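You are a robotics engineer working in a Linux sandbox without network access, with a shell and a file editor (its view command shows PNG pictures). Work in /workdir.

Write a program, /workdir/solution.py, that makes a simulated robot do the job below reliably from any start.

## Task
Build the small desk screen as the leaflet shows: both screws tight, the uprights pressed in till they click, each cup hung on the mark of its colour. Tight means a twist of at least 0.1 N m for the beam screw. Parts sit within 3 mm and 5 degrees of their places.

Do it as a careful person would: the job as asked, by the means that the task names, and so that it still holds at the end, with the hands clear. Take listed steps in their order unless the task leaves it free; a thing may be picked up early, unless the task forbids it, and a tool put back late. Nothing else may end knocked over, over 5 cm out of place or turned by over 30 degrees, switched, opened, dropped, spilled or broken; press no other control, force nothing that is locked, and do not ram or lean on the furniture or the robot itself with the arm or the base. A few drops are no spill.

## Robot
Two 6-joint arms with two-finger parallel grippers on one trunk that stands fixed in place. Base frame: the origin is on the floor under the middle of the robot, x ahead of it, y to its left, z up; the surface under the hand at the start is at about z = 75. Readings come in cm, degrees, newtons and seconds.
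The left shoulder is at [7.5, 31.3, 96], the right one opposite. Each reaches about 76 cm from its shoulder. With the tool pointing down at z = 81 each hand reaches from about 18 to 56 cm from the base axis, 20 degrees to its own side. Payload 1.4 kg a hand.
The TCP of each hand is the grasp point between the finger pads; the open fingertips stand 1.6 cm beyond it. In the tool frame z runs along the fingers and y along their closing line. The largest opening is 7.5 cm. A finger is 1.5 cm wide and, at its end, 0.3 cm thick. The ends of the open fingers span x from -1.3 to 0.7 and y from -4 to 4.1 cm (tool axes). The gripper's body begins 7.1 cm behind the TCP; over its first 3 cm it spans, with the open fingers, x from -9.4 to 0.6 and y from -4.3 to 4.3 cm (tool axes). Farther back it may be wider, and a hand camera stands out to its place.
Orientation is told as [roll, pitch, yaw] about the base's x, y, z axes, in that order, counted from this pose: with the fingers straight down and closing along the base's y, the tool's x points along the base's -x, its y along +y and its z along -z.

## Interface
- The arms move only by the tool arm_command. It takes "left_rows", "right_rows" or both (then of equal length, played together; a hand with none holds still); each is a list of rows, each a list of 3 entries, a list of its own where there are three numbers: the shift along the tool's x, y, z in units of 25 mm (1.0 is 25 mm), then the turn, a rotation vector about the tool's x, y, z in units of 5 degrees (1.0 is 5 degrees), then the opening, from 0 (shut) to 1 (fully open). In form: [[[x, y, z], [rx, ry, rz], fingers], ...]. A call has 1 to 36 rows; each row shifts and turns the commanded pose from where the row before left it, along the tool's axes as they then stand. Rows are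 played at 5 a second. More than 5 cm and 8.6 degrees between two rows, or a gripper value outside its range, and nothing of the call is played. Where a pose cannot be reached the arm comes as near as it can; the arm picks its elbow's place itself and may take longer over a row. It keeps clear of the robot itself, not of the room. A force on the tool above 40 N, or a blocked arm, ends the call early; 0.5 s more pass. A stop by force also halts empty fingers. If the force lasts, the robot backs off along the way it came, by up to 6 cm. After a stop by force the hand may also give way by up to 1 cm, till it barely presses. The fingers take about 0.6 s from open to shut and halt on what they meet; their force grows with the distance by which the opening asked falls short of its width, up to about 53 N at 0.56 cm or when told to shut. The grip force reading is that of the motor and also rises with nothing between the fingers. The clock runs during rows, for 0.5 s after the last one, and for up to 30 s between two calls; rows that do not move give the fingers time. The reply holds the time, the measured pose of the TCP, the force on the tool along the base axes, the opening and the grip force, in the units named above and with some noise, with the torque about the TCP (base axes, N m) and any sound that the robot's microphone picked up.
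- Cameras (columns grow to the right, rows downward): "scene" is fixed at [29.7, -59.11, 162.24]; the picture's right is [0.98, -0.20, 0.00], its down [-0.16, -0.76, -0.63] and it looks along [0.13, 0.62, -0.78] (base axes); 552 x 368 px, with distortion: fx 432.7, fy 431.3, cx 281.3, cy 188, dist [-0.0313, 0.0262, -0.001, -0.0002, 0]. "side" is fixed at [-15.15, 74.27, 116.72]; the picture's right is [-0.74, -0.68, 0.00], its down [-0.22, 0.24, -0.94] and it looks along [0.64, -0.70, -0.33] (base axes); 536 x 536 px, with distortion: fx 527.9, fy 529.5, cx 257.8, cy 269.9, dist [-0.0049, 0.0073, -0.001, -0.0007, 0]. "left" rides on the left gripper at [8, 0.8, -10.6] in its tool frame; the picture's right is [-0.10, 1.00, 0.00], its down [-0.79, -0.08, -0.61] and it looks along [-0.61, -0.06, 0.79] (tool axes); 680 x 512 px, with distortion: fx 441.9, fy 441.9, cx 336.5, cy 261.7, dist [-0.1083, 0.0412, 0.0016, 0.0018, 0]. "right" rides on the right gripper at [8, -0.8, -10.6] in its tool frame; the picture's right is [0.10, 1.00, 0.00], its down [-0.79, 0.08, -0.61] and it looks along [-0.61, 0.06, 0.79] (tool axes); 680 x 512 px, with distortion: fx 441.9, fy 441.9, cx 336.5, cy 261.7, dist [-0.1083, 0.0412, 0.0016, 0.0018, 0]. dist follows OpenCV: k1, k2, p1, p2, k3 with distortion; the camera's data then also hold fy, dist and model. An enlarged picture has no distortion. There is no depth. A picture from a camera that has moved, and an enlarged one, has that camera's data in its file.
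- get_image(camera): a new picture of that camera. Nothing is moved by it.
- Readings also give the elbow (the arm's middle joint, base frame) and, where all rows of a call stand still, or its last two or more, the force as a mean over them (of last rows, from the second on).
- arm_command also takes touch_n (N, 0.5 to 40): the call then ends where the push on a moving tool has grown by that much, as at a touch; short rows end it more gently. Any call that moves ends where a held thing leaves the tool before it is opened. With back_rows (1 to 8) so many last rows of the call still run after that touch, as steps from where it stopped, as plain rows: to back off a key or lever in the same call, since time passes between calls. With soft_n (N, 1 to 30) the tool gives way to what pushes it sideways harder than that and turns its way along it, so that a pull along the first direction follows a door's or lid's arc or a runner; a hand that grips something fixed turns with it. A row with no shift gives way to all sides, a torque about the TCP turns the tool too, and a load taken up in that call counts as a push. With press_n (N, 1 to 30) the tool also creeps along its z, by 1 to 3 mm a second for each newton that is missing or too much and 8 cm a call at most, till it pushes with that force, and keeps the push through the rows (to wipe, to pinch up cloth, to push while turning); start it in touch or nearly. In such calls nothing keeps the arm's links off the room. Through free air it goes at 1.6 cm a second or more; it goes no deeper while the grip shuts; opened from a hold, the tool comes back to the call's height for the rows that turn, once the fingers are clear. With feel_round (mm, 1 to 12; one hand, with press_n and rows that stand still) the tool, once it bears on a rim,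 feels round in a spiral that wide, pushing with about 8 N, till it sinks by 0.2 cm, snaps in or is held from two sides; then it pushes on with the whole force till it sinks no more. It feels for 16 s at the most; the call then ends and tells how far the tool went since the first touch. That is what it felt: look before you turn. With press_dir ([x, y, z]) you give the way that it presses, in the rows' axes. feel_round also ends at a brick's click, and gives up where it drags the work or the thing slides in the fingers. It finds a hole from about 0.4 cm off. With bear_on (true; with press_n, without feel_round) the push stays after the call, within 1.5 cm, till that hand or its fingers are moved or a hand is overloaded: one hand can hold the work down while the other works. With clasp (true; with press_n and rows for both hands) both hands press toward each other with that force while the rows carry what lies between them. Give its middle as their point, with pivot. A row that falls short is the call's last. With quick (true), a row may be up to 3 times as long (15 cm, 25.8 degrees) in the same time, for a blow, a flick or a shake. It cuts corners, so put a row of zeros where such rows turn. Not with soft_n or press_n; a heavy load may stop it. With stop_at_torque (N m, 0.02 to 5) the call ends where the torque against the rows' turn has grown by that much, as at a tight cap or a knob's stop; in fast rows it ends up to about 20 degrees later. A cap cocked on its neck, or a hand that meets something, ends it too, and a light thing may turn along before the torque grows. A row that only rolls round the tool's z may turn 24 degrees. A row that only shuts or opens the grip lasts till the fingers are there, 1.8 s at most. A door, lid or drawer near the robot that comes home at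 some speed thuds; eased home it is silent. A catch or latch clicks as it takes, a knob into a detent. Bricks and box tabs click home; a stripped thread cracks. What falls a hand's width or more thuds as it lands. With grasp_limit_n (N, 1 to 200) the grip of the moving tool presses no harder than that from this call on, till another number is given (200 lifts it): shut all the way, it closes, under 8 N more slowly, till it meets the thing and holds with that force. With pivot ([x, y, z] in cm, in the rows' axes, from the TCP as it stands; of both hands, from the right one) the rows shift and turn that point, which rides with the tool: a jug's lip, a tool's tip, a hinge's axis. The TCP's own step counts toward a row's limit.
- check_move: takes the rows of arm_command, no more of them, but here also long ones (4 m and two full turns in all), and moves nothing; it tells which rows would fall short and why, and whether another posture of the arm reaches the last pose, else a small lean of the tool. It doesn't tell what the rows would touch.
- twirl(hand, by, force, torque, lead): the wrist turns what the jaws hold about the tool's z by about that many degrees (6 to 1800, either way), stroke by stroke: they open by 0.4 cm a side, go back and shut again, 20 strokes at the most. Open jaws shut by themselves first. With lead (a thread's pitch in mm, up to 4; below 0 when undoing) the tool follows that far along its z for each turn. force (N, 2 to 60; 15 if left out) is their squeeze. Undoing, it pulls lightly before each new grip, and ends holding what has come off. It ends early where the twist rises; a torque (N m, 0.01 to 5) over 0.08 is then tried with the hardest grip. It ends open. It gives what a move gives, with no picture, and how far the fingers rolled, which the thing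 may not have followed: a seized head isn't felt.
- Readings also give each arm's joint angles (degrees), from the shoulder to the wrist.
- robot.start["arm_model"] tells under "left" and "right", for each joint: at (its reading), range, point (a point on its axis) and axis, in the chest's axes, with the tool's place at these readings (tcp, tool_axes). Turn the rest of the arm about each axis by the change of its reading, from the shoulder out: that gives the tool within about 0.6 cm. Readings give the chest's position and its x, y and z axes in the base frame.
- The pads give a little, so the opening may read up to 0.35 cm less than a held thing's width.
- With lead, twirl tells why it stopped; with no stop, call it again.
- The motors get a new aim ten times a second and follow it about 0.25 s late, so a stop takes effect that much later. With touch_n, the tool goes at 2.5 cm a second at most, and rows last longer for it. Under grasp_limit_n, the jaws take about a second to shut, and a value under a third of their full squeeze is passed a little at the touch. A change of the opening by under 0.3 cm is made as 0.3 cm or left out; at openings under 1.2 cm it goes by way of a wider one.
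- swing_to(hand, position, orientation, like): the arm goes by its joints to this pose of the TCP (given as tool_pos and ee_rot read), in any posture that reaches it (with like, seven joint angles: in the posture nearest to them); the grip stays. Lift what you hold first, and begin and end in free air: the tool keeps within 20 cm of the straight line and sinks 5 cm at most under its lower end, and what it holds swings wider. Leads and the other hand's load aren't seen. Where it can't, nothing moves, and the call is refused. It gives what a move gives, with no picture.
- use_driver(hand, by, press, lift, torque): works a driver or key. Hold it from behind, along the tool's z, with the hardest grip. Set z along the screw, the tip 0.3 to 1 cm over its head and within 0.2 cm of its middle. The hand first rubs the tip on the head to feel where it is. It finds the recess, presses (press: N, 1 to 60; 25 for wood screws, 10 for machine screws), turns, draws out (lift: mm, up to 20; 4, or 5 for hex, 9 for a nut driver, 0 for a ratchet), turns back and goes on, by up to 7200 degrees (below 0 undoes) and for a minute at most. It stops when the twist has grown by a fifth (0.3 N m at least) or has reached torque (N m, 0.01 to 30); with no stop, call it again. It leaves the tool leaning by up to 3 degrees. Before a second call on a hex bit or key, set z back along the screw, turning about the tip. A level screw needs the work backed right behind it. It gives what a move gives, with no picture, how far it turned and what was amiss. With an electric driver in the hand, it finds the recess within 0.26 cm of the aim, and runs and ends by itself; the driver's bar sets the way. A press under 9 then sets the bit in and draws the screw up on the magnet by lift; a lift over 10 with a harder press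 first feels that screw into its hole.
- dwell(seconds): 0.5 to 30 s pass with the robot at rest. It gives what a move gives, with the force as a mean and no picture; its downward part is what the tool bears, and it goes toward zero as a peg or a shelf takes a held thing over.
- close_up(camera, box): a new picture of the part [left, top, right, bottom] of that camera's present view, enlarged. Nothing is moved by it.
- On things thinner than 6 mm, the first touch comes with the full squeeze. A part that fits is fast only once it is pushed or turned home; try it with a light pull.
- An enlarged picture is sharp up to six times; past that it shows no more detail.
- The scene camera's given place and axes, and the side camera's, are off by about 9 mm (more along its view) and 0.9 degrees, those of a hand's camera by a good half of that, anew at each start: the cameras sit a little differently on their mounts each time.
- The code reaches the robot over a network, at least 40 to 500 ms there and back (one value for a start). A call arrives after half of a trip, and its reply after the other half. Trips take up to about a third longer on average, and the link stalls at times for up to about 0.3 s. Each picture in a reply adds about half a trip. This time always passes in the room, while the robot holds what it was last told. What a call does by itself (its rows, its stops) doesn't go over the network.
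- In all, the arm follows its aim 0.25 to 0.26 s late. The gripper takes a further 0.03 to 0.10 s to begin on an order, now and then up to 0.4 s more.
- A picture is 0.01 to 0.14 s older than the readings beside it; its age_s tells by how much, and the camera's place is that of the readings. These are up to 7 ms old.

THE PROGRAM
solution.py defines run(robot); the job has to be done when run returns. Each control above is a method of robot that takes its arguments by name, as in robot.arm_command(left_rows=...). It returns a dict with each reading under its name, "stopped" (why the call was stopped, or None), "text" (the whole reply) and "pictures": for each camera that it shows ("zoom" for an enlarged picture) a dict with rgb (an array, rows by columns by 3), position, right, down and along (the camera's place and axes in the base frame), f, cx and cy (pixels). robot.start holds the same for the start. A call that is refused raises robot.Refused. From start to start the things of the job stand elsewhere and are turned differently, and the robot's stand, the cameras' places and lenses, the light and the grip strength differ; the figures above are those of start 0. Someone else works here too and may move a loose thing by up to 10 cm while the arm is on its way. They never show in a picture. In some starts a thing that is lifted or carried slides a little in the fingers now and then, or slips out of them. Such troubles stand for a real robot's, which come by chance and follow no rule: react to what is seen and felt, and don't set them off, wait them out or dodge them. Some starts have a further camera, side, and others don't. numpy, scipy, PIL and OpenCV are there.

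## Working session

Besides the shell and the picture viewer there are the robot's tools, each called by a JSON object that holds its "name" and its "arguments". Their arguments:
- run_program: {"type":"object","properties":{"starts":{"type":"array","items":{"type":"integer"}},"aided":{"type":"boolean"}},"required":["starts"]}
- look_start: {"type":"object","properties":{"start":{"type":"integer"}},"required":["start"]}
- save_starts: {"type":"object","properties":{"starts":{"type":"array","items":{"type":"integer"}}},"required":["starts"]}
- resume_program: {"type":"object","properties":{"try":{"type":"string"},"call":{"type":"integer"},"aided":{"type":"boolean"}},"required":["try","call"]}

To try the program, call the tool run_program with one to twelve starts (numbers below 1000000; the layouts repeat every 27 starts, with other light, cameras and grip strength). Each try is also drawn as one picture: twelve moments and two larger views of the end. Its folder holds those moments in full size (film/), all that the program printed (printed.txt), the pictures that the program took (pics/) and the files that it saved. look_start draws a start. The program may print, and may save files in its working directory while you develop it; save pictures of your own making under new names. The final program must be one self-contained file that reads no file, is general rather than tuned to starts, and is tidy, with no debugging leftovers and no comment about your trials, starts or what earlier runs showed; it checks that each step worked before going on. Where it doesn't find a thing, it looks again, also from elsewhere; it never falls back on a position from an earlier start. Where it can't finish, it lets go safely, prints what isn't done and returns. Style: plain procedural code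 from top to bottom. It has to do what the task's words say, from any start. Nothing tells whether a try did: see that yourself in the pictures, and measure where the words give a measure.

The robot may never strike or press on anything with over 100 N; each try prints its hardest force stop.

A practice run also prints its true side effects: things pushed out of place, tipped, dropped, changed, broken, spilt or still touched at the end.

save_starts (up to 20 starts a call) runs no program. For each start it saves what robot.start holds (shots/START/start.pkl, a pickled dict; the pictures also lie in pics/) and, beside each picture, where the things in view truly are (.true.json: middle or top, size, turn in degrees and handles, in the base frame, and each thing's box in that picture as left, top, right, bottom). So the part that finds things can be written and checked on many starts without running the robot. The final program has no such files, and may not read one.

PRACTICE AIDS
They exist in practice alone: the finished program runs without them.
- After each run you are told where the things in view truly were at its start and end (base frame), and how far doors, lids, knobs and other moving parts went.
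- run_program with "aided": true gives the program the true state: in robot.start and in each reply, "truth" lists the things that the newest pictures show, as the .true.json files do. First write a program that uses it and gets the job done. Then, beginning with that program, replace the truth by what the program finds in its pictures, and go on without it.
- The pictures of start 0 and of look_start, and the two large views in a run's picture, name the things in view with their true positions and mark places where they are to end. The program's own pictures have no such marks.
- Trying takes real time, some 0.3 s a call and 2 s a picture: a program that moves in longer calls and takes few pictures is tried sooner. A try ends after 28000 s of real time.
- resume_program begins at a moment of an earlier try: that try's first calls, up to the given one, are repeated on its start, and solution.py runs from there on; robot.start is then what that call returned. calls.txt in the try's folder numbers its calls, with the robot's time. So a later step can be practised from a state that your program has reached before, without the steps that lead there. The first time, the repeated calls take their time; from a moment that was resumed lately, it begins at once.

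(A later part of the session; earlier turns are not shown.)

```bash
cd /workdir/dev; cat parts.py belief.py
```

```text
from kin import *
# ---------------------------------------------------------------- the parts of the kit
# Each part has its origin in the middle of the face that it rests on; long parts lie along x.
# The screen's front is on the foot's -y side, and a cup's hook points along the cup's +y.

STUD, POST, MARK = 10.0, 17.2, 10.5
CUPS = {"pen": (2.3, 3.35, 8.9), "clip": (2.5, 3.35, 5.4), "note": (2.9, 3.15, 6.9)}
HOOK, LIP = 2.68, 0.36
SPACERS, SCREWS, UPRIGHTS = ("spacer 1", "spacer 2"), ("screw 1", "screw 2"), ("upright 1", "upright 2")
SLATS = ("brown slat", "beige slat", "teal slat")
FITTINGS = {"screw 1": shift(7.26, -1.5, 3), "screw 2": shift(3.26, -1.5, 3),
            "upright 1": shift(-0.26, 1.5, 2.8), "upright 2": shift(-6.26, 1.5, 2.8)}


def end_patches(colour, near, far, half, z):
    """Patches on the top of a long part: one all along it and one at each end."""
    return [patch(colour, (a, -half, z), (b, half, z)) for a, b in ((-far, far), (-far, -near), (near, far))]


def foot_shape():
    mark = [(-1.3, -2.69, 0.8), (1.3, -2.69, 0.8), (0, -4.62, 0.8)]
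    edges = [rounded_rim((-17, 17), (-5, 5), 1.56, 0.8, Z, 0.13), rounded_rim((-17, 17), (-5, 5), 1.56, 0, -Z, 0.13, 0.3)]
    edges += [line(mark[i], mark[i - 1]) for i in range(3)]
    for x in (-STUD, STUD):
        edges += [rod(x, 0, 0.6, 0.8, 4.6, 0.5), ring((x, 0, 4.79), 0.6, radius=0.16), ring((x, 0, 4.79), 0.29, hole=True)]
    patches = [patch("dark", (-16, -4, 0.8), (16, 4, 0.8)), patch("yellow", (-0.3, -3.7, 0.8), (0.3, -3.0, 0.8), 0.2)]
    return shape([box((-17, -5, 0), (17, 5, 0.8))] + [drum(x, 0, 0.6, 0, 4.8) for x in (-STUD, STUD)], edges, patches)


def spacer_shape():
    edges = [ring((0, 0, 3), 2.6, radius=0.045), ring((0, 0, 0), 2.6, -Z, radius=0.045, weight=0.5), rod(0, 0, 2.6, 0, 3),
             ring((0, 0, 3), 0.75, hole=True)]
    return shape([drum(0, 0, 2.6, 0, 3)], edges, [patch("white", (-1.7, -1.7, 3), (1.7, 1.7, 3))], 0)


def beam_shape():
    low, high = (-19, -2, 0), (19, 2, 2.4)
    holes = [ring((s * x, 0, 2.4), size, hole=True) for s in (-1, 1) for x, size in ((POST, 0.718), (STUD, 0.34))]
    return shape([box(low, high)], [block_edges(low, high, 0.025, 0.4)] + holes, end_patches("grey", 11, 16, 1.5, 2.4), 180)


def screw_shape():
    edges = [ring((0, 0, 0.41), 0.44), ring((0, 0, 0.28), 0.55, weight=0.5), ring((0, 0, 0), 0.55, -Z), rod(0, 0, 0.55, 0, 0.3),
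             rod(0, 0, 0.3, -1.95, 0), ring((0, 0, -2), 0.3, -Z, radius=0.1)]
    solids = [drum(0, 0, 0.55, 0, 0.29), drum(0, 0, 0.43, 0, 0.41), drum(0, 0, 0.29, -2, 0)]
    return shape(solids, edges, [patch("grey", (-0.3, -0.3, 0.4), (0.3, 0.3, 0.4))], 0)


def upright_shape():
    base, peg = ((-1.39, -1.05, 0), (1.39, 1.05, 0.7)), ((-0.67, -0.67, -1.8), (0.67, 0.67, 0))
    flanges = [((-1.39, -1.05, 0.7), (1.39, -0.655, 14)), ((-1.39, 0.655, 0.7), (1.39, 1.05, 14))]
    solids = [box(*block) for block in flanges + [base, peg]] + [box((-0.38, -0.7, 0), (0.38, 0.7, 14.1)), drum(0, 0, 0.4, 14, 15.2)]
    edges = np.vstack([block_edges(*block, 0.015) for block in flanges + [base, peg]])
    edges = [edges[edges[:, 2] < 13.9], rod(0, 0, 0.403, 14.3, 15.15), ring((0, 0, 15.3), 0.403, radius=0.19)]
    edges += [line((a * 0.38, -0.655, 0.7), (a * 0.38, 0.655, 0.7), a * X, Z, weight=0.5) for a in (-1, 1)]
    for a, b in product((-1, 1), repeat=2):
        edges.append(line((a * 0.38, b * 0.655, 0.8), (a * 0.38, b * 0.655, 14), a * X, -b * Y, weight=0.5))
        edges.append(line((-1.39, a * 0.85 + b * 0.2, 14.18), (1.39, a * 0.85 + b * 0.2, 14.18), Z, b * Y, 0.13))
    return shape(solids, edges, [patch("slate", (-0.5, 0, 1), (0.5, 0, 13))], 180)


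def slat_shape(colour):
    low, high = (-16.68, -0.6, 0), (16.68, 0.6, 4.4)
    return shape([box(low, high)], [block_edges(low, high, 0.16, 0.6)], end_patches(colour, 13.5, 16.3, 0.15, 4.4), 180)


def rail_shape():
    low, high = (-19, -1.1, 0), (19, 1.1, 1.4)
    edges = [block_edges(low, high, 0.025, 0.4)] + [ring((x, 0, 1.4), 0.478, hole=True) for x in (-POST, POST)]
    edges += [line((x + side, -1.1, 1.4), (x + side, 1.1, 1.4)) for x in (-MARK, 0, MARK) for side in (-2.2, 2.2)]
    patches = [patch(colour, (x - 1.7, -0.7, 1.4), (x + 1.7, 0.7, 1.4)) for colour, x in (("blue", -MARK), ("yellow", 0), ("red", MARK))]
    return shape([box(low, high)], edges, patches)


def cup_shape(name, colour):
    half, length, top = CUPS[name]
    back, rim = length - HOOK, top - 0.4
    plate, lip = ((-1.5, back - 0.3, rim), (1.5, length, top)), ((-1.5, length - LIP, top - 1.9), (1.5, length, top))
    bumper = (-1.17, back, 0.26), (1.17, back + 0.5, 0.95)
    edges = [rounded_rim((-half, half), (-length, back), 0.51, rim, Z, 0.1),
             rounded_rim((0.3 - half, half - 0.3), (0.3 - length, back - 0.3), 0.36, rim, Z, 0.1, 0.5, True),
             rounded_rim((-half, half), (-length, back), 0.51, 0, -Z, 0.32, 0.4)]
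    edges += [line((s * half, y, 0), (s * half, y, rim), s * X, out, 0.51) for s in (-1, 1) for y, out in ((-length, -Y), (back, Y))]
    for low, high in (plate, lip, bumper):
        rows = block_edges(low, high, 0.02)
        seam = (abs(rows[:, 1] - length + LIP) < 0.05) & (rows[:, 2] > top - 0.1) & (abs(rows[:, 3]) > 0.9)
        edges.append(rows[~seam])
    solids = [box(*plate), box(*lip), box(*bumper), box((0.3 - half, 0.3 - length, 0), (half - 0.3, back - 0.3, 0.4))]
    solids += [box((0.4 - half, y, 0), (half - 0.4, y + 0.28, rim - 0.03)) for y in (-length, back - 0.28)]
    solids += [box((x, 0.4 - length, 0), (x + 0.28, back - 0.4, rim - 0.03)) for x in (-half, half - 0.28)]
    return shape(solids, edges, [patch(colour, (0.8 - half, 0.8 - length, 1), (half - 0.8, back - 0.8, rim)),
                                 patch(colour, (-1, back, top), (1, length - 0.4, top), 0.5)])


def block_shape():
    low, high = (-9.26, -4.02, 0), (9.26, 4.02, 2.2)
    return shape([box(low, high)], [block_edges(low, high, 0.05, 0.4)], [patch("wood", (1.5, -3.5, 2.2), (8.8, 3.5, 2.2))], 180)


SHAPES = {"foot": foot_shape(), "beam": beam_shape(), "rail": rail_shape(), "block": block_shape(),
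          "pen": cup_shape("pen", "blue"), "clip": cup_shape("clip", "yellow"), "note": cup_shape("note", "red"),
          "teal slat": slat_shape("teal"), "brown slat": slat_shape("brown"), "beige slat": slat_shape("beige"),
          "upright 1": upright_shape(), "upright 2": upright_shape(), "spacer 1": spacer_shape(), "spacer 2": spacer_shape(),
          "screw 1": screw_shape(), "screw 2": screw_shape()}
REST = [box((-10, -5.5, -0.6), (10, 5.5, 0))] + [box((x - 0.9, -5.5, 0), (x + 0.9, 5.5, 1.4)) for x in (-9, 9)]

# Where each part belongs, in the foot's axes.
SEATS = {"spacer 1": shift(-STUD, 0, 0.8), "spacer 2": shift(STUD, 0, 0.8), "beam": shift(z=3.8),
         "screw 1": shift(-STUD, 0, 6.2), "screw 2": shift(STUD, 0, 6.2), "upright 1": shift(-POST, 0, 6.2), "upright 2": shift(POST, 0, 6.2),
         "brown slat": shift(z=6.9), "beige slat": shift(z=11.3), "teal slat": shift(z=15.7), "rail": shift(z=20.4)}
SEATS.update({name: shift(x, (HOOK + LIP) / 2 - CUPS[name][1], 22.2 - CUPS[name][2]) for name, x in zip(CUPS, (-MARK, 0, MARK))})


def group_shape(base, riders):
    """The shape of a thing together with the parts that stand on it, each at its pose."""
    solids, edges, patches = list(SHAPES[base]["solids"]), [SHAPES[base]["edges"]], list(SHAPES[base]["patches"][:1])
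    for name, T in riders.items():
        part, offset = SHAPES[name], T[:3, 3]
        rows = part["edges"].copy()
        rows[:, :12] = (rows[:, :12].reshape(-1, 4, 3) @ T[:3, :3].T).reshape(-1, 12) + np.r_[offset, np.zeros(9)]
        edges.append(rows)
        solids += [box(low + offset, high + offset, cuts @ shift(*-offset)) for low, high, cuts in part["solids"]]
        patches += [(colour, spots + offset, 0.5) for colour, spots, _ in part["patches"][:1] if np.ptp(spots) > 2]
    return shape(solids, edges, patches, 360 if riders else SHAPES[base]["period"])


def kind_of(name):
    return "slat" if name in SLATS else "cup" if name in CUPS else name.split()[0]
from parts import *
# ---------------------------------------------------------------- what the robot believes
# One Kalman filter holds the errors of both arms and the place of every thing. A place is told
# in the axes of the thing's carrier: the room (None), a hand, or another thing.

PLAY = np.array([0.16, 0.04, 0.03, 0.04, 0.11, 0.1])
SLACK = np.array([0.1, 0.05, 0.06, 0.09, 0.09, 0.09])
ARM_DOUBT = {"offset": [0.3, 0.5, 0.5, 1.8, 1.8, 2.2], "base": [0.9, 0.4, 0.2, 0.2, 0.45, 0.1],
             "mount": [0.36, 0.36, 0.48, 0.3, 0.3, 0.3], "slack": SLACK}
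KEYS = [(hand, part) for hand in HANDS for part in ARM_DOUBT] + list(SHAPES) + ["group"]
SLOT = {key: slice(6 * i, 6 * i + 6) for i, key in enumerate(KEYS)}
COVER = np.zeros((6 * len(KEYS), 6 * len(KEYS)))
ARM, PLACE, CARRIER = {}, {}, {}
RANDOM = np.random.default_rng(1)


def read_joints(reply, hand):
    """The joint angles of a reply, sharpened by its finer reading of the tool's pose."""
    roll, pitch, yaw = reply[hand + "_ee_rot"]
    tool = pose(turn(Z, yaw) @ turn(Y, pitch) @ turn(X, roll) @ DOWN, reply[hand + "_tool_pos"])
    q, side = reply[hand + "_joint angles"], SIDE[hand]
    angles = np.array([-side * q[0], q[1], q[3], q[4], side * (q[5] - 90), side * q[6]])
    frames = link_frames(hand, angles)
    rates, weight = joint_rates(frames, frames[6]), 1 / np.repeat([0.012, 0.05], 3) ** 2
    return angles + np.linalg.solve(rates.T @ (rates * weight[:, None]) + np.eye(6) / 0.04 ** 2, rates.T @ (weight * gap(frames[6], tool)))


def joint_rates(frames, T):
    """How frame T moves, in its own axes, for one degree of each joint."""
    return np.array([carry_over(inverse(T) @ frame)[:, 3 + axis] for frame, axis in zip(frames, AXES)]).T


def begin_belief(reply):
    COVER[:] = 0
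    PLACE.clear()
    CARRIER.clear()
    for hand in HANDS:
        ARM[hand] = {"read": read_joints(reply, hand), "width": reply[hand + "_opening"], "play": np.zeros(6),
                     "offset": np.array([0, 0.3, -0.15, 0, 0, 0]), "slack": np.zeros(6),
                     "base": nudge(np.array([0, 0, -0.17, 0, -1, 0])), "mount": camera_mount(hand)}
        for part, doubt in ARM_DOUBT.items():
            loosen((hand, part), doubt)


def arm_base(hand):
    return shift(*BASE[hand]) @ ARM[hand]["base"] @ shift(*-BASE[hand])


def arm_frames(hand, read=None):
    """Where the links and the tool truly are at these joint readings."""
    arm = ARM[hand]
    read = arm["read"] if read is None else read
    frames = link_frames(hand, read + arm["offset"] + arm["slack"] + arm["play"] + sag(hand, read))
    return [arm_base(hand) @ frame for frame in frames]


def reading_for(hand, T):
    """The joint readings at which the tool truly is at T, and the degrees of room that the joints have there."""
    arm = ARM[hand]
    angles, stretch = joints_for(hand, inverse(arm_base(hand)) @ T)
    angles = angles - arm["offset"] - arm["slack"] - arm["play"]
    read = angles - sag(hand, angles - sag(hand, angles))
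    return read, np.minimum(np.minimum(read - LOWEST, HIGHEST - read).min(-1), 15 * stretch)


def arm_has_moved(hand, read):
    """Take a new reading; the links lag in their play, and what was learnt of this posture fades."""
    arm, slot = ARM[hand], SLOT[hand, "slack"]
    change = read - arm["read"]
    arm["read"], arm["play"] = read, np.clip(arm["play"] - change, -PLAY, PLAY)
    kept = np.exp(-abs(change).max() / 10 - np.minimum(abs(change), 0.5) * 10 * PLAY)
    arm["slack"] = arm["slack"] * kept
    COVER[slot] *= kept[:, None]
    COVER[:, slot] *= kept
    loosen((hand, "slack"), SLACK * np.sqrt(1 - kept ** 2))


def where(key):
    """The pose of a thing or a hand in the room."""
    if key is None or key in HANDS:
        return arm_frames(key)[6] if key else np.eye(4)
    return where(CARRIER[key]) @ PLACE[key]


def camera_pose(hand):
    return where(hand) @ ARM[hand]["mount"]


def error_rates(key):
    """How a thing or a hand moves, in the room's axes, with each of the filter's errors."""
    rates = np.zeros((6, len(COVER)))
    if key in HANDS:
        rates[:, SLOT[key, "offset"]] = rates[:, SLOT[key, "slack"]] = joint_rates(arm_frames(key), np.eye(4))
        rates[:, SLOT[key, "base"]] = carry_over(shift(*BASE[key]) @ ARM[key]["base"])
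    elif key:
        rates = error_rates(CARRIER[key])
        rates[:, SLOT[key]] = carry_over(where(key))
    return rates


def relative_rates(name, carrier):
    return carry_over(inverse(where(name))) @ (error_rates(name) - error_rates(carrier))


def loosen(key, doubt):
    COVER[SLOT[key], SLOT[key]] += np.diag(np.square(doubt))


def loosen_arms(degrees):
    for hand in HANDS:
        loosen((hand, "slack"), np.full(6, degrees))


def flat_slip(name, slide, twist):
    """The covariance of a thing's sliding and turning on what it stands on."""
    spread = np.kron(np.eye(2), where(name)[:3, :3].T) * [slide, slide, 0.01, 0.02, 0.02, twist]
    return spread @ spread.T


def grip_slip(name, slide, twist):
    """The covariance of a thing's sliding and turning between the fingers."""
    spread = carry_over(inverse(PLACE[name])) * [slide, slide / 5, slide, twist / 3, twist, twist / 5]
    return spread @ spread.T


def loosen_flat(name, slide, twist):
    COVER[SLOT[name], SLOT[name]] += flat_slip(name, slide, twist)


def forget(name):
    COVER[SLOT[name]] = COVER[:, SLOT[name]] = 0
    PLACE.pop(name, None)
    CARRIER.pop(name, None)


def believe(name, carrier, place, doubt):
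    forget(name)
    PLACE[name], CARRIER[name] = place, carrier
    loosen(name, doubt)


def attach(name, carrier):
    """From now on the thing rides with another carrier."""
    rates = relative_rates(name, carrier)
    PLACE[name], CARRIER[name] = inverse(where(carrier)) @ where(name), carrier
    COVER[SLOT[name]] = rates @ COVER
    COVER[:, SLOT[name]] = COVER @ rates.T


def relabel(name, likeness):
    """Give a thing other axes, in which it looks the same."""
    rates, PLACE[name] = carry_over(inverse(likeness)), PLACE[name] @ likeness
    COVER[SLOT[name]] = rates @ COVER[SLOT[name]]
    COVER[:, SLOT[name]] = COVER[:, SLOT[name]] @ rates.T


def learn(rates, matrix, vector):
    """Take in a measurement, given as information about the motion that these rates describe."""
    spread = COVER @ rates.T
    gain = spread @ np.linalg.inv(np.eye(6) + matrix @ rates @ spread)
    change = gain @ vector
    COVER[:] -= gain @ matrix @ spread.T
    COVER[:] = (COVER + COVER.T) / 2
    for name in PLACE:
        PLACE[name] = PLACE[name] @ nudge(change[SLOT[name]])
    for hand, arm in ARM.items():
        for part in ("offset", "slack"):
            arm[part] = arm[part] + change[SLOT[hand, part]]
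        for part in ("base", "mount"):
            arm[part] = arm[part] @ nudge(change[SLOT[hand, part]])


def suppose(name, carrier, place, doubt):
    """Take in that a thing is near this place on a carrier, as its fit or its support demands."""
    matrix = np.diag(1 / np.square(doubt))
    learn(relative_rates(name, carrier), matrix, matrix @ gap(where(name), where(carrier) @ place))


def riders_of(name):
    return {other: PLACE[other] for other in PLACE if CARRIER[other] == name}


def held_by(hand):
    return next(iter(riders_of(hand)), None)
```

```bash
cd /workdir/dev; cat find.py move.py
```

```text
from belief import *
# ---------------------------------------------------------------- finding and following things in pictures
# A colour is told against the table's: log red over green, log blue over green, log brightness,
# then how far its hue and its brightness may stray.

COLOURS = {"grey": (-0.16, 0.20, 0.12, 0.07, 0.35), "white": (-0.15, 0.23, 0.58, 0.07, 0.3), "dark": (-0.17, 0.27, -0.55, 0.08, 0.6),
           "teal": (-0.69, 0.24, 0, 0.2, 0.7), "brown": (0.13, 0.08, -0.13, 0.06, 0.5), "beige": (-0.09, 0.11, 0.44, 0.06, 0.3),
           "wood": (0.11, -0.11, 0.14, 0.07, 0.4), "blue": (-0.72, 0.77, 0.1, 0.3, 1), "yellow": (0.08, -1.1, 0.2, 0.5, 1),
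           "red": (0.9, 0.14, 0.2, 0.35, 1), "slate": (-0.17, 0.25, -0.35, 0.09, 0.9)}
TABLE_TOP = np.array([[17, -55], [82, 68]])
FURNITURE = {"table": box((19, -90, 60), (100, 90, TABLE)), "shelf": box((-40, -70, 60), (14.5, 70, 90.5)),
             "trunk": box((-40, -15, 60), (9, 15, 150)), "leaflet": box((67, -40, TABLE), (95, 11, 108)),
             "screwdriver": box((60, -44, TABLE), (70, -12, 78.3))}
GLIMPSES = {}
FIT_FLOOR = np.diag(np.repeat([0.008, 0.03], 3) ** 2)


def solids_in_view(hand, skip=()):
    """Everything that may hide something, in the axes of this hand's camera."""
    solids = [solid for other in HANDS for solid in body_solids(arm_frames(other), ARM[other]["width"], other != hand)]
    for name in PLACE:
        if name not in skip:
            T = where(name)
            solids += [(T,) + solid for solid in SHAPES[name]["solids"]]
    to_camera = inverse(camera_pose(hand))
    return [(to_camera @ solid[0],) + solid[1:] for solid in solids]


def rays_through(view, pixels):
    lens = np.array([[view["f"][0], 0, view["centre"][0]], [0, view["f"][1], view["centre"][1]], [0, 0, 1]])
    flat = cv2.undistortPoints(np.asarray(pixels, float)[:, None, :], lens, view["dist"])[:, 0]
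    return np.c_[flat, np.ones(len(flat))]


def points_at_height(camera, rays, height):
    rays = rays @ camera[:3, :3].T
    return camera[:3, 3] + rays * ((height - camera[2, 3]) / np.minimum(rays[:, 2], -0.05))[:, None]


def on_table(points):
    return ((points[..., :2] > TABLE_TOP[0]) & (points[..., :2] < TABLE_TOP[1])).all(-1)


def bare_pixels(hand, view):
    """A mask, at a quarter of the size, of where no known thing stands before the table, and one of the table itself."""
    rows, columns = np.mgrid[2:view["size"][1]:4, 2:view["size"][0]:4]
    camera = camera_pose(hand)
    points = points_at_height(camera, rays_through(view, np.c_[columns.ravel(), rows.ravel()]), TABLE)
    furniture = [(inverse(camera),) + FURNITURE[key] for key in ("shelf", "leaflet")]
    bare = ~hidden(apply(inverse(camera), points), solids_in_view(hand) + furniture)
    return bare.reshape(rows.shape), (bare & on_table(points)).reshape(rows.shape)


def colour_shades(hand, view):
    """The picture's colours against the table's, at a quarter of the size."""
    level = np.log(cv2.blur(view["smooth"], (3, 3))[2::4, 2::4] + 3)
    shades = np.dstack([level[..., 0] - level[..., 1], level[..., 2] - level[..., 1], level.max(2)])
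    table = bare_pixels(hand, view)[1]
    return shades - np.median(shades[table] if table.sum() > 200 else shades.reshape(-1, 3), axis=0)


def colour_match(shades, colour):
    red, blue, bright, hue_room, bright_room = COLOURS[colour]
    miss = (((shades - (red, blue, bright)) / (hue_room, hue_room, bright_room)) ** 2).sum(-1)
    return 1 / (1 + (miss / 2) ** 2)


def quarter_lookup(image, at):
    u, v = np.moveaxis(np.clip(at / 4, 0, np.array(image.shape[1::-1]) - 1).astype(int), -1, 0)
    return image[v, u]


def pose_scores(view, bare, matches, outline, rows, poses, width):
    """How well edges and colours bear out each of many poses, given in the camera's axes."""
    R, p = poses[:, :3, :3].transpose(0, 2, 1), poses[:, None, :3, 3]
    sight = unit(-p @ poses[:, :3, :3] - rows[:, :3])
    round_side = ~rows[:, 6:9].any(1)
    facing = round_side | (np.maximum((sight * rows[:, 6:9]).sum(-1), (sight * rows[:, 9:12]).sum(-1)) > 0.04)
    out = np.where(round_side[:, None], unit(np.cross(rows[:, 3:6], sight)), unit(rows[:, 6:9] + rows[:, 9:12]))
    points, tangent = (rows[:, :3] + rows[:, 12:13] * out) @ R + p, rows[:, 3:6] @ R
    at = project(view, points)
    along = tangent[..., :2] * points[..., 2:] - points[..., :2] * tangent[..., 2:]
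    near = 1 / (1 + (edge_misses(view, at, along[..., ::-1] * [-1, 1]) / width) ** 2)
    shown = ((at > 0) & (at < view["size"])).all(-1) & quarter_lookup(bare, at)
    weight = facing * abs(rows[:, 13])
    edge_score = (np.where(shown, near, 0.35) * weight).sum(1) / weight.sum(1)
    colour_score = 0
    for colour, spots, share in outline["patches"]:
        at = project(view, spots @ R + p)
        shown = ((at > 0) & (at < view["size"])).all(-1) & quarter_lookup(bare, at)
        colour_score += share * np.where(shown, quarter_lookup(matches[colour], at), 0.3).mean(1)
    return edge_score * colour_score / sum(share for _, _, share in outline["patches"])


def likely_places(hand, view, shades, bare, name, rest):
    """The best few places for a thing that lies as the pose rest says, but anywhere and turned any way."""
    outline, camera = SHAPES[name], camera_pose(hand)
    matches = {colour: colour_match(shades, colour) * bare for colour, _, _ in outline["patches"]}
    colour, spots, _ = outline["patches"][0]
    pixels = np.argwhere(matches[colour] > 0.5)[:, ::-1] * 4 + 2
    if len(pixels) < 6:
        return []
    spots = apply(rest, spots[RANDOM.integers(len(spots), size=3000)])
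    hits = points_at_height(camera, rays_through(view, pixels[RANDOM.integers(len(pixels), size=3000)]), spots[:, 2])
    yaws = RANDOM.uniform(-180, 180, 3000)
    guesses = np.c_[(hits - (flat_poses(np.c_[0 * hits[:, :2], yaws])[:, :3, :3] @ spots[..., None])[..., 0])[:, :2], yaws]
    guesses = guesses[on_table(guesses)]
    if len(guesses) < 30:
        return []
    rows = outline["edges"][RANDOM.permutation(len(outline["edges"]))[:110]]
    length = np.ptp(apply(rest, rows[:, :3])[:, :2], axis=0).max()
    scores = pose_scores(view, bare, matches, outline, rows[:50], inverse(camera) @ flat_poses(guesses) @ rest, 10)
    guesses = guesses[np.argsort(-scores)[:24]]
    for stride, width in ((2, 8), (1.5, 6), (1, 5), (0.6, 4), (0.4, 3), (0.2, 3)):
        steps = RANDOM.normal(size=(24, 30, 3)) * RANDOM.uniform(0.1, 1, (24, 30, 3)) * stride * [max(1, length / 12), 1, 120 / length]
        steps[:, 0] = 0
        steps[..., :2] = steps[..., :2] @ flat_poses(guesses)[:, :2, :2].transpose(0, 2, 1)
        tries = guesses[:, None, :] + steps
        scores = pose_scores(view, bare, matches, outline, rows, inverse(camera) @ flat_poses(tries.reshape(-1, 3)) @ rest, width)
        scores = scores.reshape(24, 30)
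        guesses, scores = tries[np.arange(24), scores.argmax(1)], scores.max(1)
    best = []
    for k in np.argsort(-scores):
        distinct = all(np.hypot(*(guesses[k] - other)[:2]) > 1.5 or abs(wrap(guesses[k][2] - other[2], outline["period"] or 1)) > 20 for other in best)
        if scores[k] > max(0.2, 0.7 * scores.max()) and distinct:
            best.append(guesses[k])
    trace("   likely", name, scores.max(), best[:3])  #dbg
    return [flat_poses(guess) @ rest for guess in best[:3]]


def camera_rates(hand, name):
    rates = error_rates(hand)
    rates[:, SLOT[hand, "mount"]] = carry_over(camera_pose(hand))
    return carry_over(inverse(where(name))) @ (error_rates(name) - rates)


def fit_outline(views, outline, expected, rates, solids, widening=0, floor=FIT_FLOOR):
    """Fit an outline to the pictures near where the filter expects it, without changing the filter."""
    cover = rates @ COVER @ rates.T + floor + widening
    T = search_pose(views, outline, expected, cover, solids, RANDOM)
    T, matrix, vector, share, count = refine_pose(views, outline, T, expected, cover, solids)
    soften = np.linalg.inv(np.eye(6) + matrix @ floor)
    move = gap(expected, T)
    return {"rates": rates, "matrix": soften @ matrix, "vector": soften @ (vector + matrix @ move), "pose": T,
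            "share": share, "count": count, "surprise": move @ np.linalg.solve(cover, move)}


def fit_thing(hand, views, name, widening=0):
    """Fit a thing, as one piece with the parts that ride on it."""
    riders, expected = riders_of(name), inverse(camera_pose(hand)) @ where(name)
    return fit_outline(views, group_shape(name, riders), expected, camera_rates(hand, name), solids_in_view(hand, [name, *riders]),
                       widening, FIT_FLOOR * (6 if riders else 1))


def colour_fit(hand, view, shades, name, T):
    """For a thing at T (in the camera's axes): how well its worst patch has its colour, and whether all are in plain sight."""
    solids, matches, plain = solids_in_view(hand, [name]), [], True
    for colour, spots, _ in SHAPES[name]["patches"]:
        points = apply(T, spots)
        shown = in_picture(view, points, 8) & ~hidden(points, solids)
        plain &= shown.mean() > 0.7 and unit(points.mean(0)) @ camera_pose(hand)[2, :3] < -0.5
        if shown.mean() > 0.3:
            matches.append(colour_match(quarter_lookup(shades, project(view, points[shown])), colour).mean())
    return min(matches, default=1.0), plain


def follow(hand, views, name, least=0.5, may_slip=False):
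    """Correct the filter by what the pictures show of a thing; tells the share of its outline that was there.

    Where it may have slipped, in the fingers or on the table, a clearly better fit farther off is taken.
    """
    fit = fit_thing(hand, views, name)
    if may_slip and CARRIER[name] in (None, *HANDS) and fit["count"] >= 12 and (fit["share"] < 0.75 or fit["surprise"] > 25):
        slip = grip_slip(name, 0.6, 5) if CARRIER[name] else flat_slip(name, 0.8, 4)
        wide = max((fit_thing(hand, views, name, size * slip) for size in (0.1, 1)), key=lambda trial: trial["share"])
        if wide["count"] >= 20 and wide["share"] > max(0.62, 0.12 + fit["share"] * (fit["surprise"] < 40)):
            trace("  SLIPPED", hand, name, fit["share"], fit["surprise"], wide["share"], gap(inverse(camera_pose(hand)) @ where(name), wide["pose"]))  #dbg
            COVER[SLOT[name], SLOT[name]] += slip
            loosen_arms(0.12)
            fit = wide
    good = fit["count"] >= 12 and fit["share"] >= least and fit["surprise"] < 40
    trace("   follow", hand, name, fit["count"], fit["share"], fit["surprise"], gap(inverse(camera_pose(hand)) @ where(name), fit["pose"]), "" if good else "REJECT") if fit["count"] else 0  #dbg
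    if good:
        learn(fit["rates"], fit["matrix"], fit["vector"])
    return fit["share"] if good else 0.0


def follow_fingers(hand, view):
    """The fingers in a hand's own picture tell how its camera sits on the mount."""
    expected, rates = inverse(ARM[hand]["mount"]), np.zeros((6, len(COVER)))
    rates[:, SLOT[hand, "mount"]] = -carry_over(ARM[hand]["mount"])
    fit = fit_outline([view], finger_outline(hand, ARM[hand]["width"]), expected, rates, [])
    trace("   fingers", hand, fit["count"], fit["share"], fit["surprise"], gap(camera_mount(hand), inverse(fit["pose"])))  #dbg
    if fit["share"] > 0.5:
        soften = np.linalg.inv(np.eye(6) + 25 * fit["matrix"] @ FIT_FLOOR)
        learn(rates, soften @ fit["matrix"], soften @ fit["vector"])


def discover(hand, view, shades, name, rests):
    """Search a picture for a thing whose place is not known, and believe in it if outline and colours fit.

    A thing that fits but is not all in plain sight is only noted among the glimpses.
    """
    bare, best = bare_pixels(hand, view)[0], (0.55, None, None, False)
    for place in [place for rest in rests for place in likely_places(hand, view, shades, bare, name, rest)]:
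        believe(name, None, place, np.zeros(6))
        loosen_flat(name, 2.5, 5)
        rates, sight = camera_rates(hand, name), unit((inverse(place) @ camera_pose(hand))[:3, 3])
        across = np.zeros((6, 6))
        across[:3, :3] = (np.eye(3) - np.outer(sight, sight)) / 0.7 ** 2
        cover = rates @ COVER @ rates.T + FIT_FLOOR
        fit = fit_thing(hand, [view], name, np.linalg.inv(np.linalg.inv(cover) + across) - cover)
        colour, plain = colour_fit(hand, view, shades, name, fit["pose"])
        merit = fit["share"] * min(1, 0.5 + colour) * (fit["surprise"] < 25) * (fit["count"] >= 10)
        trace("   discover", name, place[:2, 3], yaw_of(place), fit["count"], "share", fit["share"], "colour", colour, plain, fit["surprise"], "merit", merit)  #dbg
        best = max(best, (merit, place, fit, plain and fit["count"] > 20), key=lambda entry: entry[0])
        forget(name)
    merit, place, fit, plain = best
    if plain and merit > 0.7:
        believe(name, None, place, np.zeros(6))
        loosen_flat(name, 2.5, 5)
        learn(fit["rates"], fit["matrix"], fit["vector"])
    elif fit:
        GLIMPSES.setdefault(name, []).append((merit * fit["count"] ** 0.3, place))
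from find import *
# ---------------------------------------------------------------- driving the soft joints
# A joint moves only once its aim leads it by more than its friction. Long moves carry that lead
# along; the last millimetres are made by short pulses, after which the aim returns to rest.

FRICTION = np.array([0.4, 1.1, 0.9, 0.7, 0.6, 0.6])
REST_LEAD = np.array([0, -0.15, -0.15, 0, 0, 0])
STIFFNESS = 100 * np.radians([80, 80, 80, 16, 16, 16])
PULSE_FLOOR = np.array([1.0, 1.7, 1.5, 1.0, 1.1, 1.1])
PULSE_GAIN = np.array([0.35, 0.35, 0.65, 0.33, 0.4, 0.4])
JOINT_SETS = [[3, 4, 5], [0, 3, 4, 5], [1, 3, 4, 5], [0, 1, 3, 4, 5], [0, 1, 2, 3, 4, 5]]
SHOULDER, ELBOW = np.eye(6)[1:3]
OPEN = 7.5
WEIGHT = {"beam": 3.0, "rail": 1.2, "cup": 0.5, "slat": 0.6}


def begin_driving(robot):
    for hand in HANDS:
        ARM[hand].update(grip=OPEN, held=0, dropped=False, threshold=np.array([PULSE_FLOOR] * 2))
        take_aim(robot, hand)


def take_readings(reply):
    for hand in HANDS:
        arm_has_moved(hand, read_joints(reply, hand))
        ARM[hand]["width"] = reply[hand + "_opening"]
    return reply


def force_lead(hand, read, force, point):
    """The lead of the aim that makes a point of the tool (in the tool's axes) push with this force."""
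    frames = link_frames(hand, read)
    return force @ joint_rates(frames, shift(*apply(frames[6], point)))[:3] * np.degrees(1) / STIFFNESS


def rest_aim(hand, read):
    """The aim under which the arm, with its load, stays at these readings."""
    name = held_by(hand)
    load = force_lead(hand, read, WEIGHT.get(kind_of(name), 0) * Z, PLACE[name][:3, 3]) if name else 0
    return read + REST_LEAD + load


def take_aim(robot, hand):
    """In free air, set the aim anew after a call that has left it unknown."""
    aim = np.clip(rest_aim(hand, ARM[hand]["read"]), LOWEST + 1, HIGHEST - 1)
    T = link_frames(hand, aim)[6]
    R = T[:3, :3] @ DOWN
    angles = np.degrees([np.arctan2(R[2, 1], R[2, 2]), -np.arcsin(R[2, 0]), np.arctan2(R[1, 0], R[0, 0])])
    try:
        take_readings(robot.swing_to(hand=hand, position=T[:3, 3].tolist(), orientation=angles.tolist()))
        ARM[hand].update(aim=aim, lost=False)
    except robot.Refused:
        trace("REFUSED swing", hand, aim)  #dbg
        ARM[hand].update(aim=ARM[hand].get("aim", aim), lost=False)


def play(robot, hand, aims, **options):
    """Send the arm through a list of aims, one row each, or more where a row would be too long."""
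    arm, rows, ends = ARM[hand], [], []
    for aim in np.clip(aims, LOWEST - 1, HIGHEST + 1):
        last = ends[-1] if ends else arm["aim"]
        step = gap(link_frames(hand, last)[6], link_frames(hand, aim)[6])
        pieces = 1 + int(max(np.linalg.norm(step[:3]) / 4.5, np.linalg.norm(step[3:]) / 8))
        frames = link_frames(hand, np.linspace(last, aim, pieces + 1))[6]
        for before, after, end in zip(frames, frames[1:], np.linspace(last, aim, pieces + 1)[1:]):
            step = gap(before, after)
            rows.append([(step[:3] / 2.5).tolist(), (step[3:] / 5).tolist(), arm["grip"] / OPEN])
            ends.append(end)
    for first in range(0, len(rows), 36):
        reply = take_readings(robot.arm_command(**{hand + "_rows": rows[first:first + 36]}, **options))
        arm["aim"] = ends[first:first + 36][-1]
        if reply["stopped"]:
            trace("STOPPED", hand, reply["stopped"])  #dbg
            arm["aim"] = rest_aim(hand, arm["read"])
            arm["dropped"] |= "left the tool" in reply["stopped"]
            break
    arm["lost"] |= bool(reply["stopped"])
    return reply


def set_grip(robot, hand, width, **options):
    ARM[hand]["grip"] = float(np.clip(width, 0, OPEN))
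    return play(robot, hand, [ARM[hand]["aim"]] * 2, **options)


def track(robot, hand, reads, push=0 * Z):
    """Move through a list of joint readings, a row each, pushing with a force on the way."""
    arm, reads = ARM[hand], np.array(reads)
    ahead = np.gradient(np.vstack([arm["read"], reads]), axis=0)[1:] if len(reads) > 1 else reads - arm["read"]
    heading = np.clip(ahead * len(reads) / 0.25, -1, 1)
    aims = [rest_aim(hand, read) + FRICTION * sign + force_lead(hand, read, push, 0 * Z) for read, sign in zip(reads, heading)]
    first = aims[0] - reads[0] + arm["read"]
    for read in reads[:-1]:
        arm_has_moved(hand, read)
    reply = play(robot, hand, [first] + aims + [aims[-1], aims[-1] if push.any() else rest_aim(hand, reads[-1])])
    trace("  track", hand, len(reads), "miss", arm["read"] - reads[-1], *([held_by(hand), force_lead(hand, arm["read"], Z, PLACE[held_by(hand)][:3, 3])] if held_by(hand) else []))  #dbg
    return reply


def relax(robot, hand):
    return play(robot, hand, np.linspace(ARM[hand]["aim"], rest_aim(hand, ARM[hand]["read"]), 4)[1:])


def straight_way(hand, start, goal, count):
    move = gap(start, goal)
    return reading_for(hand, np.array([start @ nudge(move * part) for part in np.linspace(0, 1, count + 1)[1:]]))


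def glide(robot, hand, goal, stride=0.8, push=0 * Z):
    """Move the tool along a straight line, by about stride cm a row."""
    move = gap(where(hand), goal)
    count = 2 + int(max(np.linalg.norm(move[:3]), np.linalg.norm(move[3:]) / 3) / stride)
    return track(robot, hand, straight_way(hand, where(hand), goal, count)[0], push)


def pulse(robot, hand, wanted):
    """Tap the joints on by small angles, and learn from the outcome how hard each has to be tapped."""
    arm = ARM[hand]
    before, sign = arm["read"], np.sign(wanted) * (abs(wanted) > 0.012)
    size = np.minimum(abs(wanted + arm["play"] + sign * PLAY), 0.45)
    slot = (sign > 0).astype(int), np.arange(6)
    rest, tap = rest_aim(hand, before), sign * (arm["threshold"][slot] + size / PULSE_GAIN)
    play(robot, hand, [rest + tap * (1 - ELBOW), rest] + [rest, rest + tap * ELBOW, rest] * bool(tap @ ELBOW))
    short = np.clip(size - sign * (arm["read"] - before), -0.15, 0.1) * abs(sign)
    arm["threshold"][slot] = np.clip(arm["threshold"][slot] + 0.5 * short / PULSE_GAIN, 0.5 * PULSE_FLOOR, 1.7 * PULSE_FLOOR)
    trace("    pulse", hand, sign * size, "got", arm["read"] - before, "thr", arm["threshold"][slot] / PULSE_FLOOR)  #dbg


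def settle(robot, hand, goal, tip, room, tries=10):
    """Pulse until the frame tip, which rides on the tool, is at goal; room is the miss allowed along and about its axes.

    The wrist's joints answer a pulse best, so the others are used only where it can't do without them.
    """
    for attempt in range(tries + 1):
        frames = arm_frames(hand)
        miss = gap(frames[6] @ tip, goal) / room
        trace("   settle", hand, miss * room)  #dbg
        if np.linalg.norm(miss) < 1.2 or attempt == tries:
            return np.linalg.norm(miss) < 2
        for joints in JOINT_SETS:
            rates, wanted = joint_rates(frames, frames[6] @ tip)[:, joints] / np.array(room)[:, None], np.zeros(6)
            wanted[joints] = np.linalg.solve(rates.T @ rates + 0.5 * np.eye(len(joints)), rates.T @ miss)
            if np.linalg.norm(miss - rates @ wanted[joints]) < 0.9:
                break
        pulse(robot, hand, wanted)
```

```bash
cd /workdir/dev; cat plan.py look.py survey.py
```

```text
from move import *
# ---------------------------------------------------------------- keeping clear

FIXTURES = {}
HOME = np.array([0, 0, 105, 65, 0, 0])


def outer_points(name):
    """Points on a thing's edges, about a centimetre apart."""
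    points = SHAPES[name]["edges"][:, :3]
    return points[np.unique((points / 1.2).round(), axis=0, return_index=True)[1]]


def thing_distance(points, T, solids):
    """Distance of each point from a group of solids; far points get their distance from the box round it."""
    local = apply(inverse(T), points)
    low, high = np.min([solid[0] for solid in solids], 0), np.max([solid[1] for solid in solids], 0)
    distance = solid_distance(local, low, high, ())
    near = distance < 4
    distance[near] = np.min([solid_distance(local[near], *solid) for solid in solids], 0)
    return distance


def sphere_distance(points, centres, radii):
    flat = points.reshape(-1, 3)
    squares = (flat * flat).sum(1)[:, None] - 2 * flat @ centres.T + (centres * centres).sum(1)
    return (np.sqrt(np.maximum(squares, 0)) - radii).min(1).reshape(points.shape[:-1])


def surroundings(hand, skip=()):
    """What a hand has to keep clear of, as (pose, solids)."""
    groups = [(np.eye(4), [solid]) for key, solid in FURNITURE.items() if key not in skip]
    groups += [group for key, group in FIXTURES.items() if key not in skip]
    return groups + [(where(name), SHAPES[name]["solids"]) for name in PLACE if name not in skip and not (hand and CARRIER[name] == hand)]


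def clearance(hand, reads, width, groups, load=None, others=None):
    """For each set of readings, how near the arm and its load (points in the tool's axes) come to anything."""
    frames = arm_frames(hand, reads)
    points, radii = body_spheres(frames, width)
    nearest = np.full(len(reads), 99.0)
    if load is not None:
        load = load @ frames[6][:, :3, :3].transpose(0, 2, 1) + frames[6][:, None, :3, 3]
        nearest = (np.linalg.norm(load[:, ::3, None] - points[:, None, -11:], axis=-1) - radii[-11:]).min((1, 2))
        points, radii = np.concatenate([points, load], 1), np.r_[radii, np.zeros(load.shape[1])]
    other = OTHER[hand]
    for read in [ARM[other]["read"]] if others is None else others:
        centres, sizes = body_spheres(arm_frames(other, read), ARM[other]["width"])
        nearest = np.minimum(nearest, (sphere_distance(points, centres[::2], sizes[::2] + 1) - radii).min(1))
    for T, solids in groups:
        nearest = np.minimum(nearest, (thing_distance(points, T, solids) - radii).min(1))
    return nearest


def load_points(hand):
    name = held_by(hand)
    return apply(PLACE[name], outer_points(name)) if name else None


def joint_distance(a, b):
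    return np.linalg.norm((a - b) * [0.8, 0.7, 0.6, 0.45, 0.45, 0.45], axis=-1)


def find_way(hand, goal, margin):
    """Corners of a path in joint space that keeps a margin from everything, save near its two ends."""
    start, groups, load = ARM[hand]["read"], surroundings(hand), load_points(hand)
    width = max(ARM[hand]["width"], ARM[hand]["grip"])
    ends = clearance(hand, np.array([start, goal]), width, groups, load) - 0.2

    def free(reads):
        needed = np.minimum(ends[0] + 0.12 * joint_distance(reads, start), ends[1] + 0.12 * joint_distance(reads, goal))
        return clearance(hand, reads, width, groups, load) >= np.minimum(needed, margin)

    def passable(a, b):
        reads = np.linspace(a, b, 3 + int(joint_distance(a, b) / 1.5))
        return free(reads[2::4]).all() and free(reads).all()

    if passable(start, goal):
        return [start, goal]
    for spread in (12, 25, 40):
        along = np.clip(RANDOM.uniform(-0.3, 1.3, (250, 1)), 0, 1)
        nodes = start + along * (goal - start) + RANDOM.normal(size=(250, 6)) * RANDOM.uniform(0.3, 1, (250, 1)) * spread
        nodes = np.clip(nodes, LOWEST + [4, 4, 25, 4, 4, 4], HIGHEST - 4)
        nodes = np.vstack([start, goal, nodes[free(nodes)][:80]])
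        cost, passed = joint_distance(nodes[:, None], nodes[None]) + 3, set()
        for _ in range(120):
            lengths, before = dijkstra(cost, indices=0, return_predecessors=True)
            if np.isinf(lengths[1]):
                break
            way = [1]
            while way[0]:
                way.insert(0, before[way[0]])
            for a, b in zip(way, way[1:]):
                if (a, b) not in passed and not passable(nodes[a], nodes[b]):
                    cost[a, b] = cost[b, a] = np.inf
                    break
                passed.add((a, b))
            else:
                return nodes[way]
    return None


def travel(robot, hand, goal):
    """Go through free air to these joint readings; tells whether the arm got there."""
    if ARM[hand]["lost"]:
        take_aim(robot, hand)
    corners = next((way for way in (find_way(hand, goal, margin) for margin in (2.5, 1.4)) if way is not None), None)
    trace("  travel", hand, goal, "corners", None if corners is None else len(corners))  #dbg
    if corners is None:
        return False
    reads = []
    for a, b in zip(corners, corners[1:]):
        part = np.linspace(0, 1, 4 + int(joint_distance(a, b) / (2.2 if held_by(hand) else 3.2)))[1:, None]
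        reads += list(a + (b - a) * (part - 0.8 * np.sin(2 * np.pi * part) / (2 * np.pi)))
    arrived = not track(robot, hand, reads)["stopped"]
    take_aim(robot, hand)
    return arrived
from plan import *
# ---------------------------------------------------------------- looking


def take_view(robot, hand):
    loosen_arms(0.025)
    return make_view(robot.get_image(camera=hand)["pictures"][hand])


def take_close_views(robot, hand, view, spots):
    """Enlarged pictures round spots, each a point of the room and a radius."""
    views = []
    for point, radius in spots:
        point = apply(inverse(camera_pose(hand)), [point])
        half = np.clip(radius * view["f"][0] / max(point[0, 2], 1), 45, 200) * view["size"] / view["size"][1]
        if in_picture(view, point)[0] and half[1] < 200:
            middle = np.clip(project(view, point)[0], half, view["size"] - half)
            corners = np.r_[middle - half, middle + half].round().astype(int).tolist()
            views.append(make_view(robot.close_up(camera=hand, box=corners)["pictures"]["zoom"]))
    return views


def look(robot, hand, names, spots=()):
    """Take pictures with one hand and follow these things in them; tells the share of each that was seen."""
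    view = take_view(robot, hand)
    views = [view] + take_close_views(robot, hand, view, spots)
    shares = {name: follow(hand, views, name, 0.5, True) for name in names}
    show(hand, views)  #dbg
    return shares


def viewpoint(hand, points, distances, steepness, others=None, across=None, skip=(), margin=3.5):
    """Joint readings from which the hand's camera sees the points well, or None.

    The camera looks down at about the given steepness, across a given direction if one is given,
    and the arm keeps clear of the other one at each of the readings others.
    """
    count, middle = 6000, np.mean(points, 0)
    azimuth, rise = RANDOM.uniform(-np.pi, np.pi, count), np.radians(np.clip(RANDOM.normal(steepness, 15, count), 8, 88))
    sight = np.c_[np.cos(azimuth) * np.cos(rise), np.sin(azimuth) * np.cos(rise), -np.sin(rise)]
    distance = RANDOM.uniform(*distances, count)
    right = unit(np.cross(sight, Z))
    cameras = np.zeros((count, 4, 4)) + np.eye(4)
    aside = Rotation.from_euler("zyx", RANDOM.normal((0, 0, -17), (30, 14, 6), (count, 3)), degrees=True).as_matrix()
    cameras[:, :3, :3] = np.stack([right, np.cross(sight, right), sight], -1) @ aside
    cameras[:, :3, 3] = middle - sight * distance[:, None]
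    reads, room = reading_for(hand, cameras @ inverse(ARM[hand]["mount"]))
    local = (np.array(points) - cameras[:, None, :3, 3]) @ cameras[:, :3, :3]
    u, v = abs(local[..., 0]) / np.maximum(local[..., 2], 1), local[..., 1] / np.maximum(local[..., 2], 1)
    framed = ((u < 0.7) & (abs(v) < 0.54) & ((v < -0.16) | (u > 0.22 + 0.8 * v + ARM[hand]["width"] / 26))).mean(1)
    merit = 3 * framed - distance / 30 - abs(np.degrees(rise) - steepness) / 50
    merit -= (joint_distance(reads, ARM[hand]["read"]) + joint_distance(reads, HOME)) / 150
    if across is not None:
        merit += abs(np.cross(unit(sight * [1, 1, 0]), unit(across * [1, 1, 0]))[:, 2])
    order = [k for k in np.argsort(-merit) if room[k] > 5][:250]
    if not order:
        return None
    clear = clearance(hand, reads[order], ARM[hand]["width"], surroundings(hand), load_points(hand), others) > margin
    other = OTHER[hand]
    solids = body_solids(arm_frames(other, None if others is None else others[0]), ARM[other]["width"], True)
    solids += [(where(name),) + solid for name in PLACE if name not in skip for solid in SHAPES[name]["solids"]]
    order = np.array(order)[clear][:30]
    for k in order:
        merit[k] -= 3 * hidden(local[k], [(inverse(cameras[k]) @ solid[0],) + solid[1:] for solid in solids]).mean()
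    trace("  viewpoint", hand, middle, clear.sum(), *([] if not len(order) else [cameras[max(order, key=merit.__getitem__)][:3, 3], merit[order].max(), framed[max(order, key=merit.__getitem__)]]))  #dbg
    return reads[max(order, key=merit.__getitem__)] if len(order) else None
from look import *
# ---------------------------------------------------------------- looking for things

LAID_OUT = ["foot", "beam", "rail", *CUPS, *SLATS[::-1], *SPACERS, "group"]
ZONES = [("left", 58, 5), ("right", 38, -14), ("left", 60, 33), ("right", 52, -20), ("left", 35, 30)]
TUMBLES = {"spacer": [(X, 0), (X, 90)], "screw": [(X, 83)], "upright": [(X, 90), (Y, 90)], "slat": [(X, 90), (X, 0)],
           "beam": [(X, 0), (X, 90)], "rail": [(X, 0), (X, 90), (X, -90), (X, 180)], "cup": [(X, 0), (X, 90), (Y, 90), (Y, -90)]}


def lying_ways(name):
    """The ways in which a part can come to lie on the bare table."""
    turns = [spin(*tumble) for tumble in TUMBLES.get(kind_of(name), [(X, 0)])]
    edges = SHAPES[name]["edges"]
    return [shift(z=TABLE - (apply(T, edges[:, :3])[:, 2] - edges[:, 12] * edges[:, 6:9].any(1)).min()) @ T for T in turns]


def search_from(robot, hand, points, distances, wanted, across=None):
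    """Look at these points of the table, follow the known things there and search for the wanted ones."""
    goal = viewpoint(hand, points, distances, 55, across=across, margin=2.2)
    if goal is None or not travel(robot, hand, goal):
        return
    view = take_view(robot, hand)
    for name in list(PLACE):
        follow(hand, [view], name, 0.65)
    shades = colour_shades(hand, view)
    for name, ways in wanted.items():
        if name not in PLACE:
            discover(hand, view, shades, name, ways)
    show(hand, [view])  #dbg


def zone_points(x, y, depth=9, width=21):
    return [(x + a * depth, y + b * width, TABLE + 2) for a, b in product((-1, 0, 1), repeat=2)]


def nearer_hand(point):
    hand = "left" if point[1] > 0 else "right"
    return OTHER[hand] if held_by(hand) else hand


def seek(robot, wanted, zones, rounds=3):
    """Search the zones for things, given with the ways they may lie, and look closer at whatever was only glimpsed."""
    GLIMPSES.clear()
    for number, (hand, points) in enumerate(rounds * zones):
        if all(name in PLACE for name in wanted):
            break
        search_from(robot, hand, points, (30, 60), wanted, None if number < len(zones) else RANDOM.normal(size=3))
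        for name in list(wanted) * ((number + 1) % len(zones) == 0):
            for _, place in sorted(GLIMPSES.pop(name, []), key=lambda glimpse: -glimpse[0])[:2]:
                if name not in PLACE:
                    points = apply(place, 1.15 * outer_points(name))
                    search_from(robot, nearer_hand(place[:3, 3]), points[RANDOM.integers(len(points), size=24)], (22, 55), wanted)
    return all(name in PLACE for name in wanted)


def ungroup(base, riders):
    """Tell a thing and the parts that ride on it apart."""
    believe(base, "group", np.eye(4), np.zeros(6))
    attach(base, None)
    forget("group")
    for name, place in riders.items():
        believe(name, base, place, [0.05, 0.05, 0.03, 1, 1, 2] if base == "block" else [0.04, 0.04, 0.04, 0.3, 0.3, 0.3])


def table_zones():
    return [(hand, zone_points(x, y)) for hand, x, y in ZONES]


def survey(robot):
    """Find all the parts, keeping above whatever may stand on the table."""
    FIXTURES["unseen"] = (np.eye(4), [box((24, -55, TABLE), (80, 60, 93))])
    for hand in HANDS:
        set_grip(robot, hand, 5)
        follow_fingers(hand, take_view(robot, hand))
        set_grip(robot, hand, 0.5)
    SHAPES["group"] = group_shape("block", FITTINGS)
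    if not seek(robot, {name: [shift(z=TABLE + 0.6 * (name in SLATS))] for name in LAID_OUT}, table_zones()):
        return False
    ungroup("block", {name: shift(*offset) for name, offset in FITTINGS.items()})
    FIXTURES["rest"] = (sorted(map(where, SLATS), key=lambda T: T[0, 3])[1], REST)
    del FIXTURES["unseen"]
    return True


def find_again(robot, name):
    """Search for a thing that is no longer where it was, together with what rides on it; first near that place."""
    last = where(name)
    riders = {other: PLACE[other] for other in PLACE if CARRIER[other] == name}
    ways = [shift(z=last[2, 3])] * (CARRIER[name] is None and tilt_of(last) < 8)
    ways += [way for way in lying_ways(name) if not ways or name != "foot" and abs(way - ways[0]).max() > 0.2]
    top = max(apply(where(other), outer_points(other))[:, 2].max() for other in [name, *riders])
    points = apply(last, outer_points(name))
    low, high = points.min(0) - 10, points.max(0) + 10
    FIXTURES["unseen"] = (np.eye(4), [box(low, (*high[:2], top if CARRIER[name] is None else TABLE + 7))])
    for other in [*riders, name]:
        forget(other)
    target = "group" if riders else name
    if riders:
        SHAPES["group"] = group_shape(name, {other: place[:3, 3] for other, place in riders.items()})
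    near = zone_points(*last[:2, 3], *(high - low)[:2] / 3)
    zones = [(hand, near) for hand in (nearer_hand(last[:3, 3]), nearer_hand(last[:3, 3] + 20 * Y))]
    trace("FIND AGAIN", name, last[:3, 3])  #dbg
    for hand in HANDS:
        set_grip(robot, hand, 0.5)
    found = seek(robot, {target: ways}, zones[:1], 2) or seek(robot, {target: ways}, zones[1:] + table_zones(), 2)
    if found and riders:
        ungroup(name, riders)
    del FIXTURES["unseen"]
    trace("FOUND", name, found, *([where(name)[:3, 3], tilt_of(where(name)), against_truth()] if found else []))  #dbg
    return found
```

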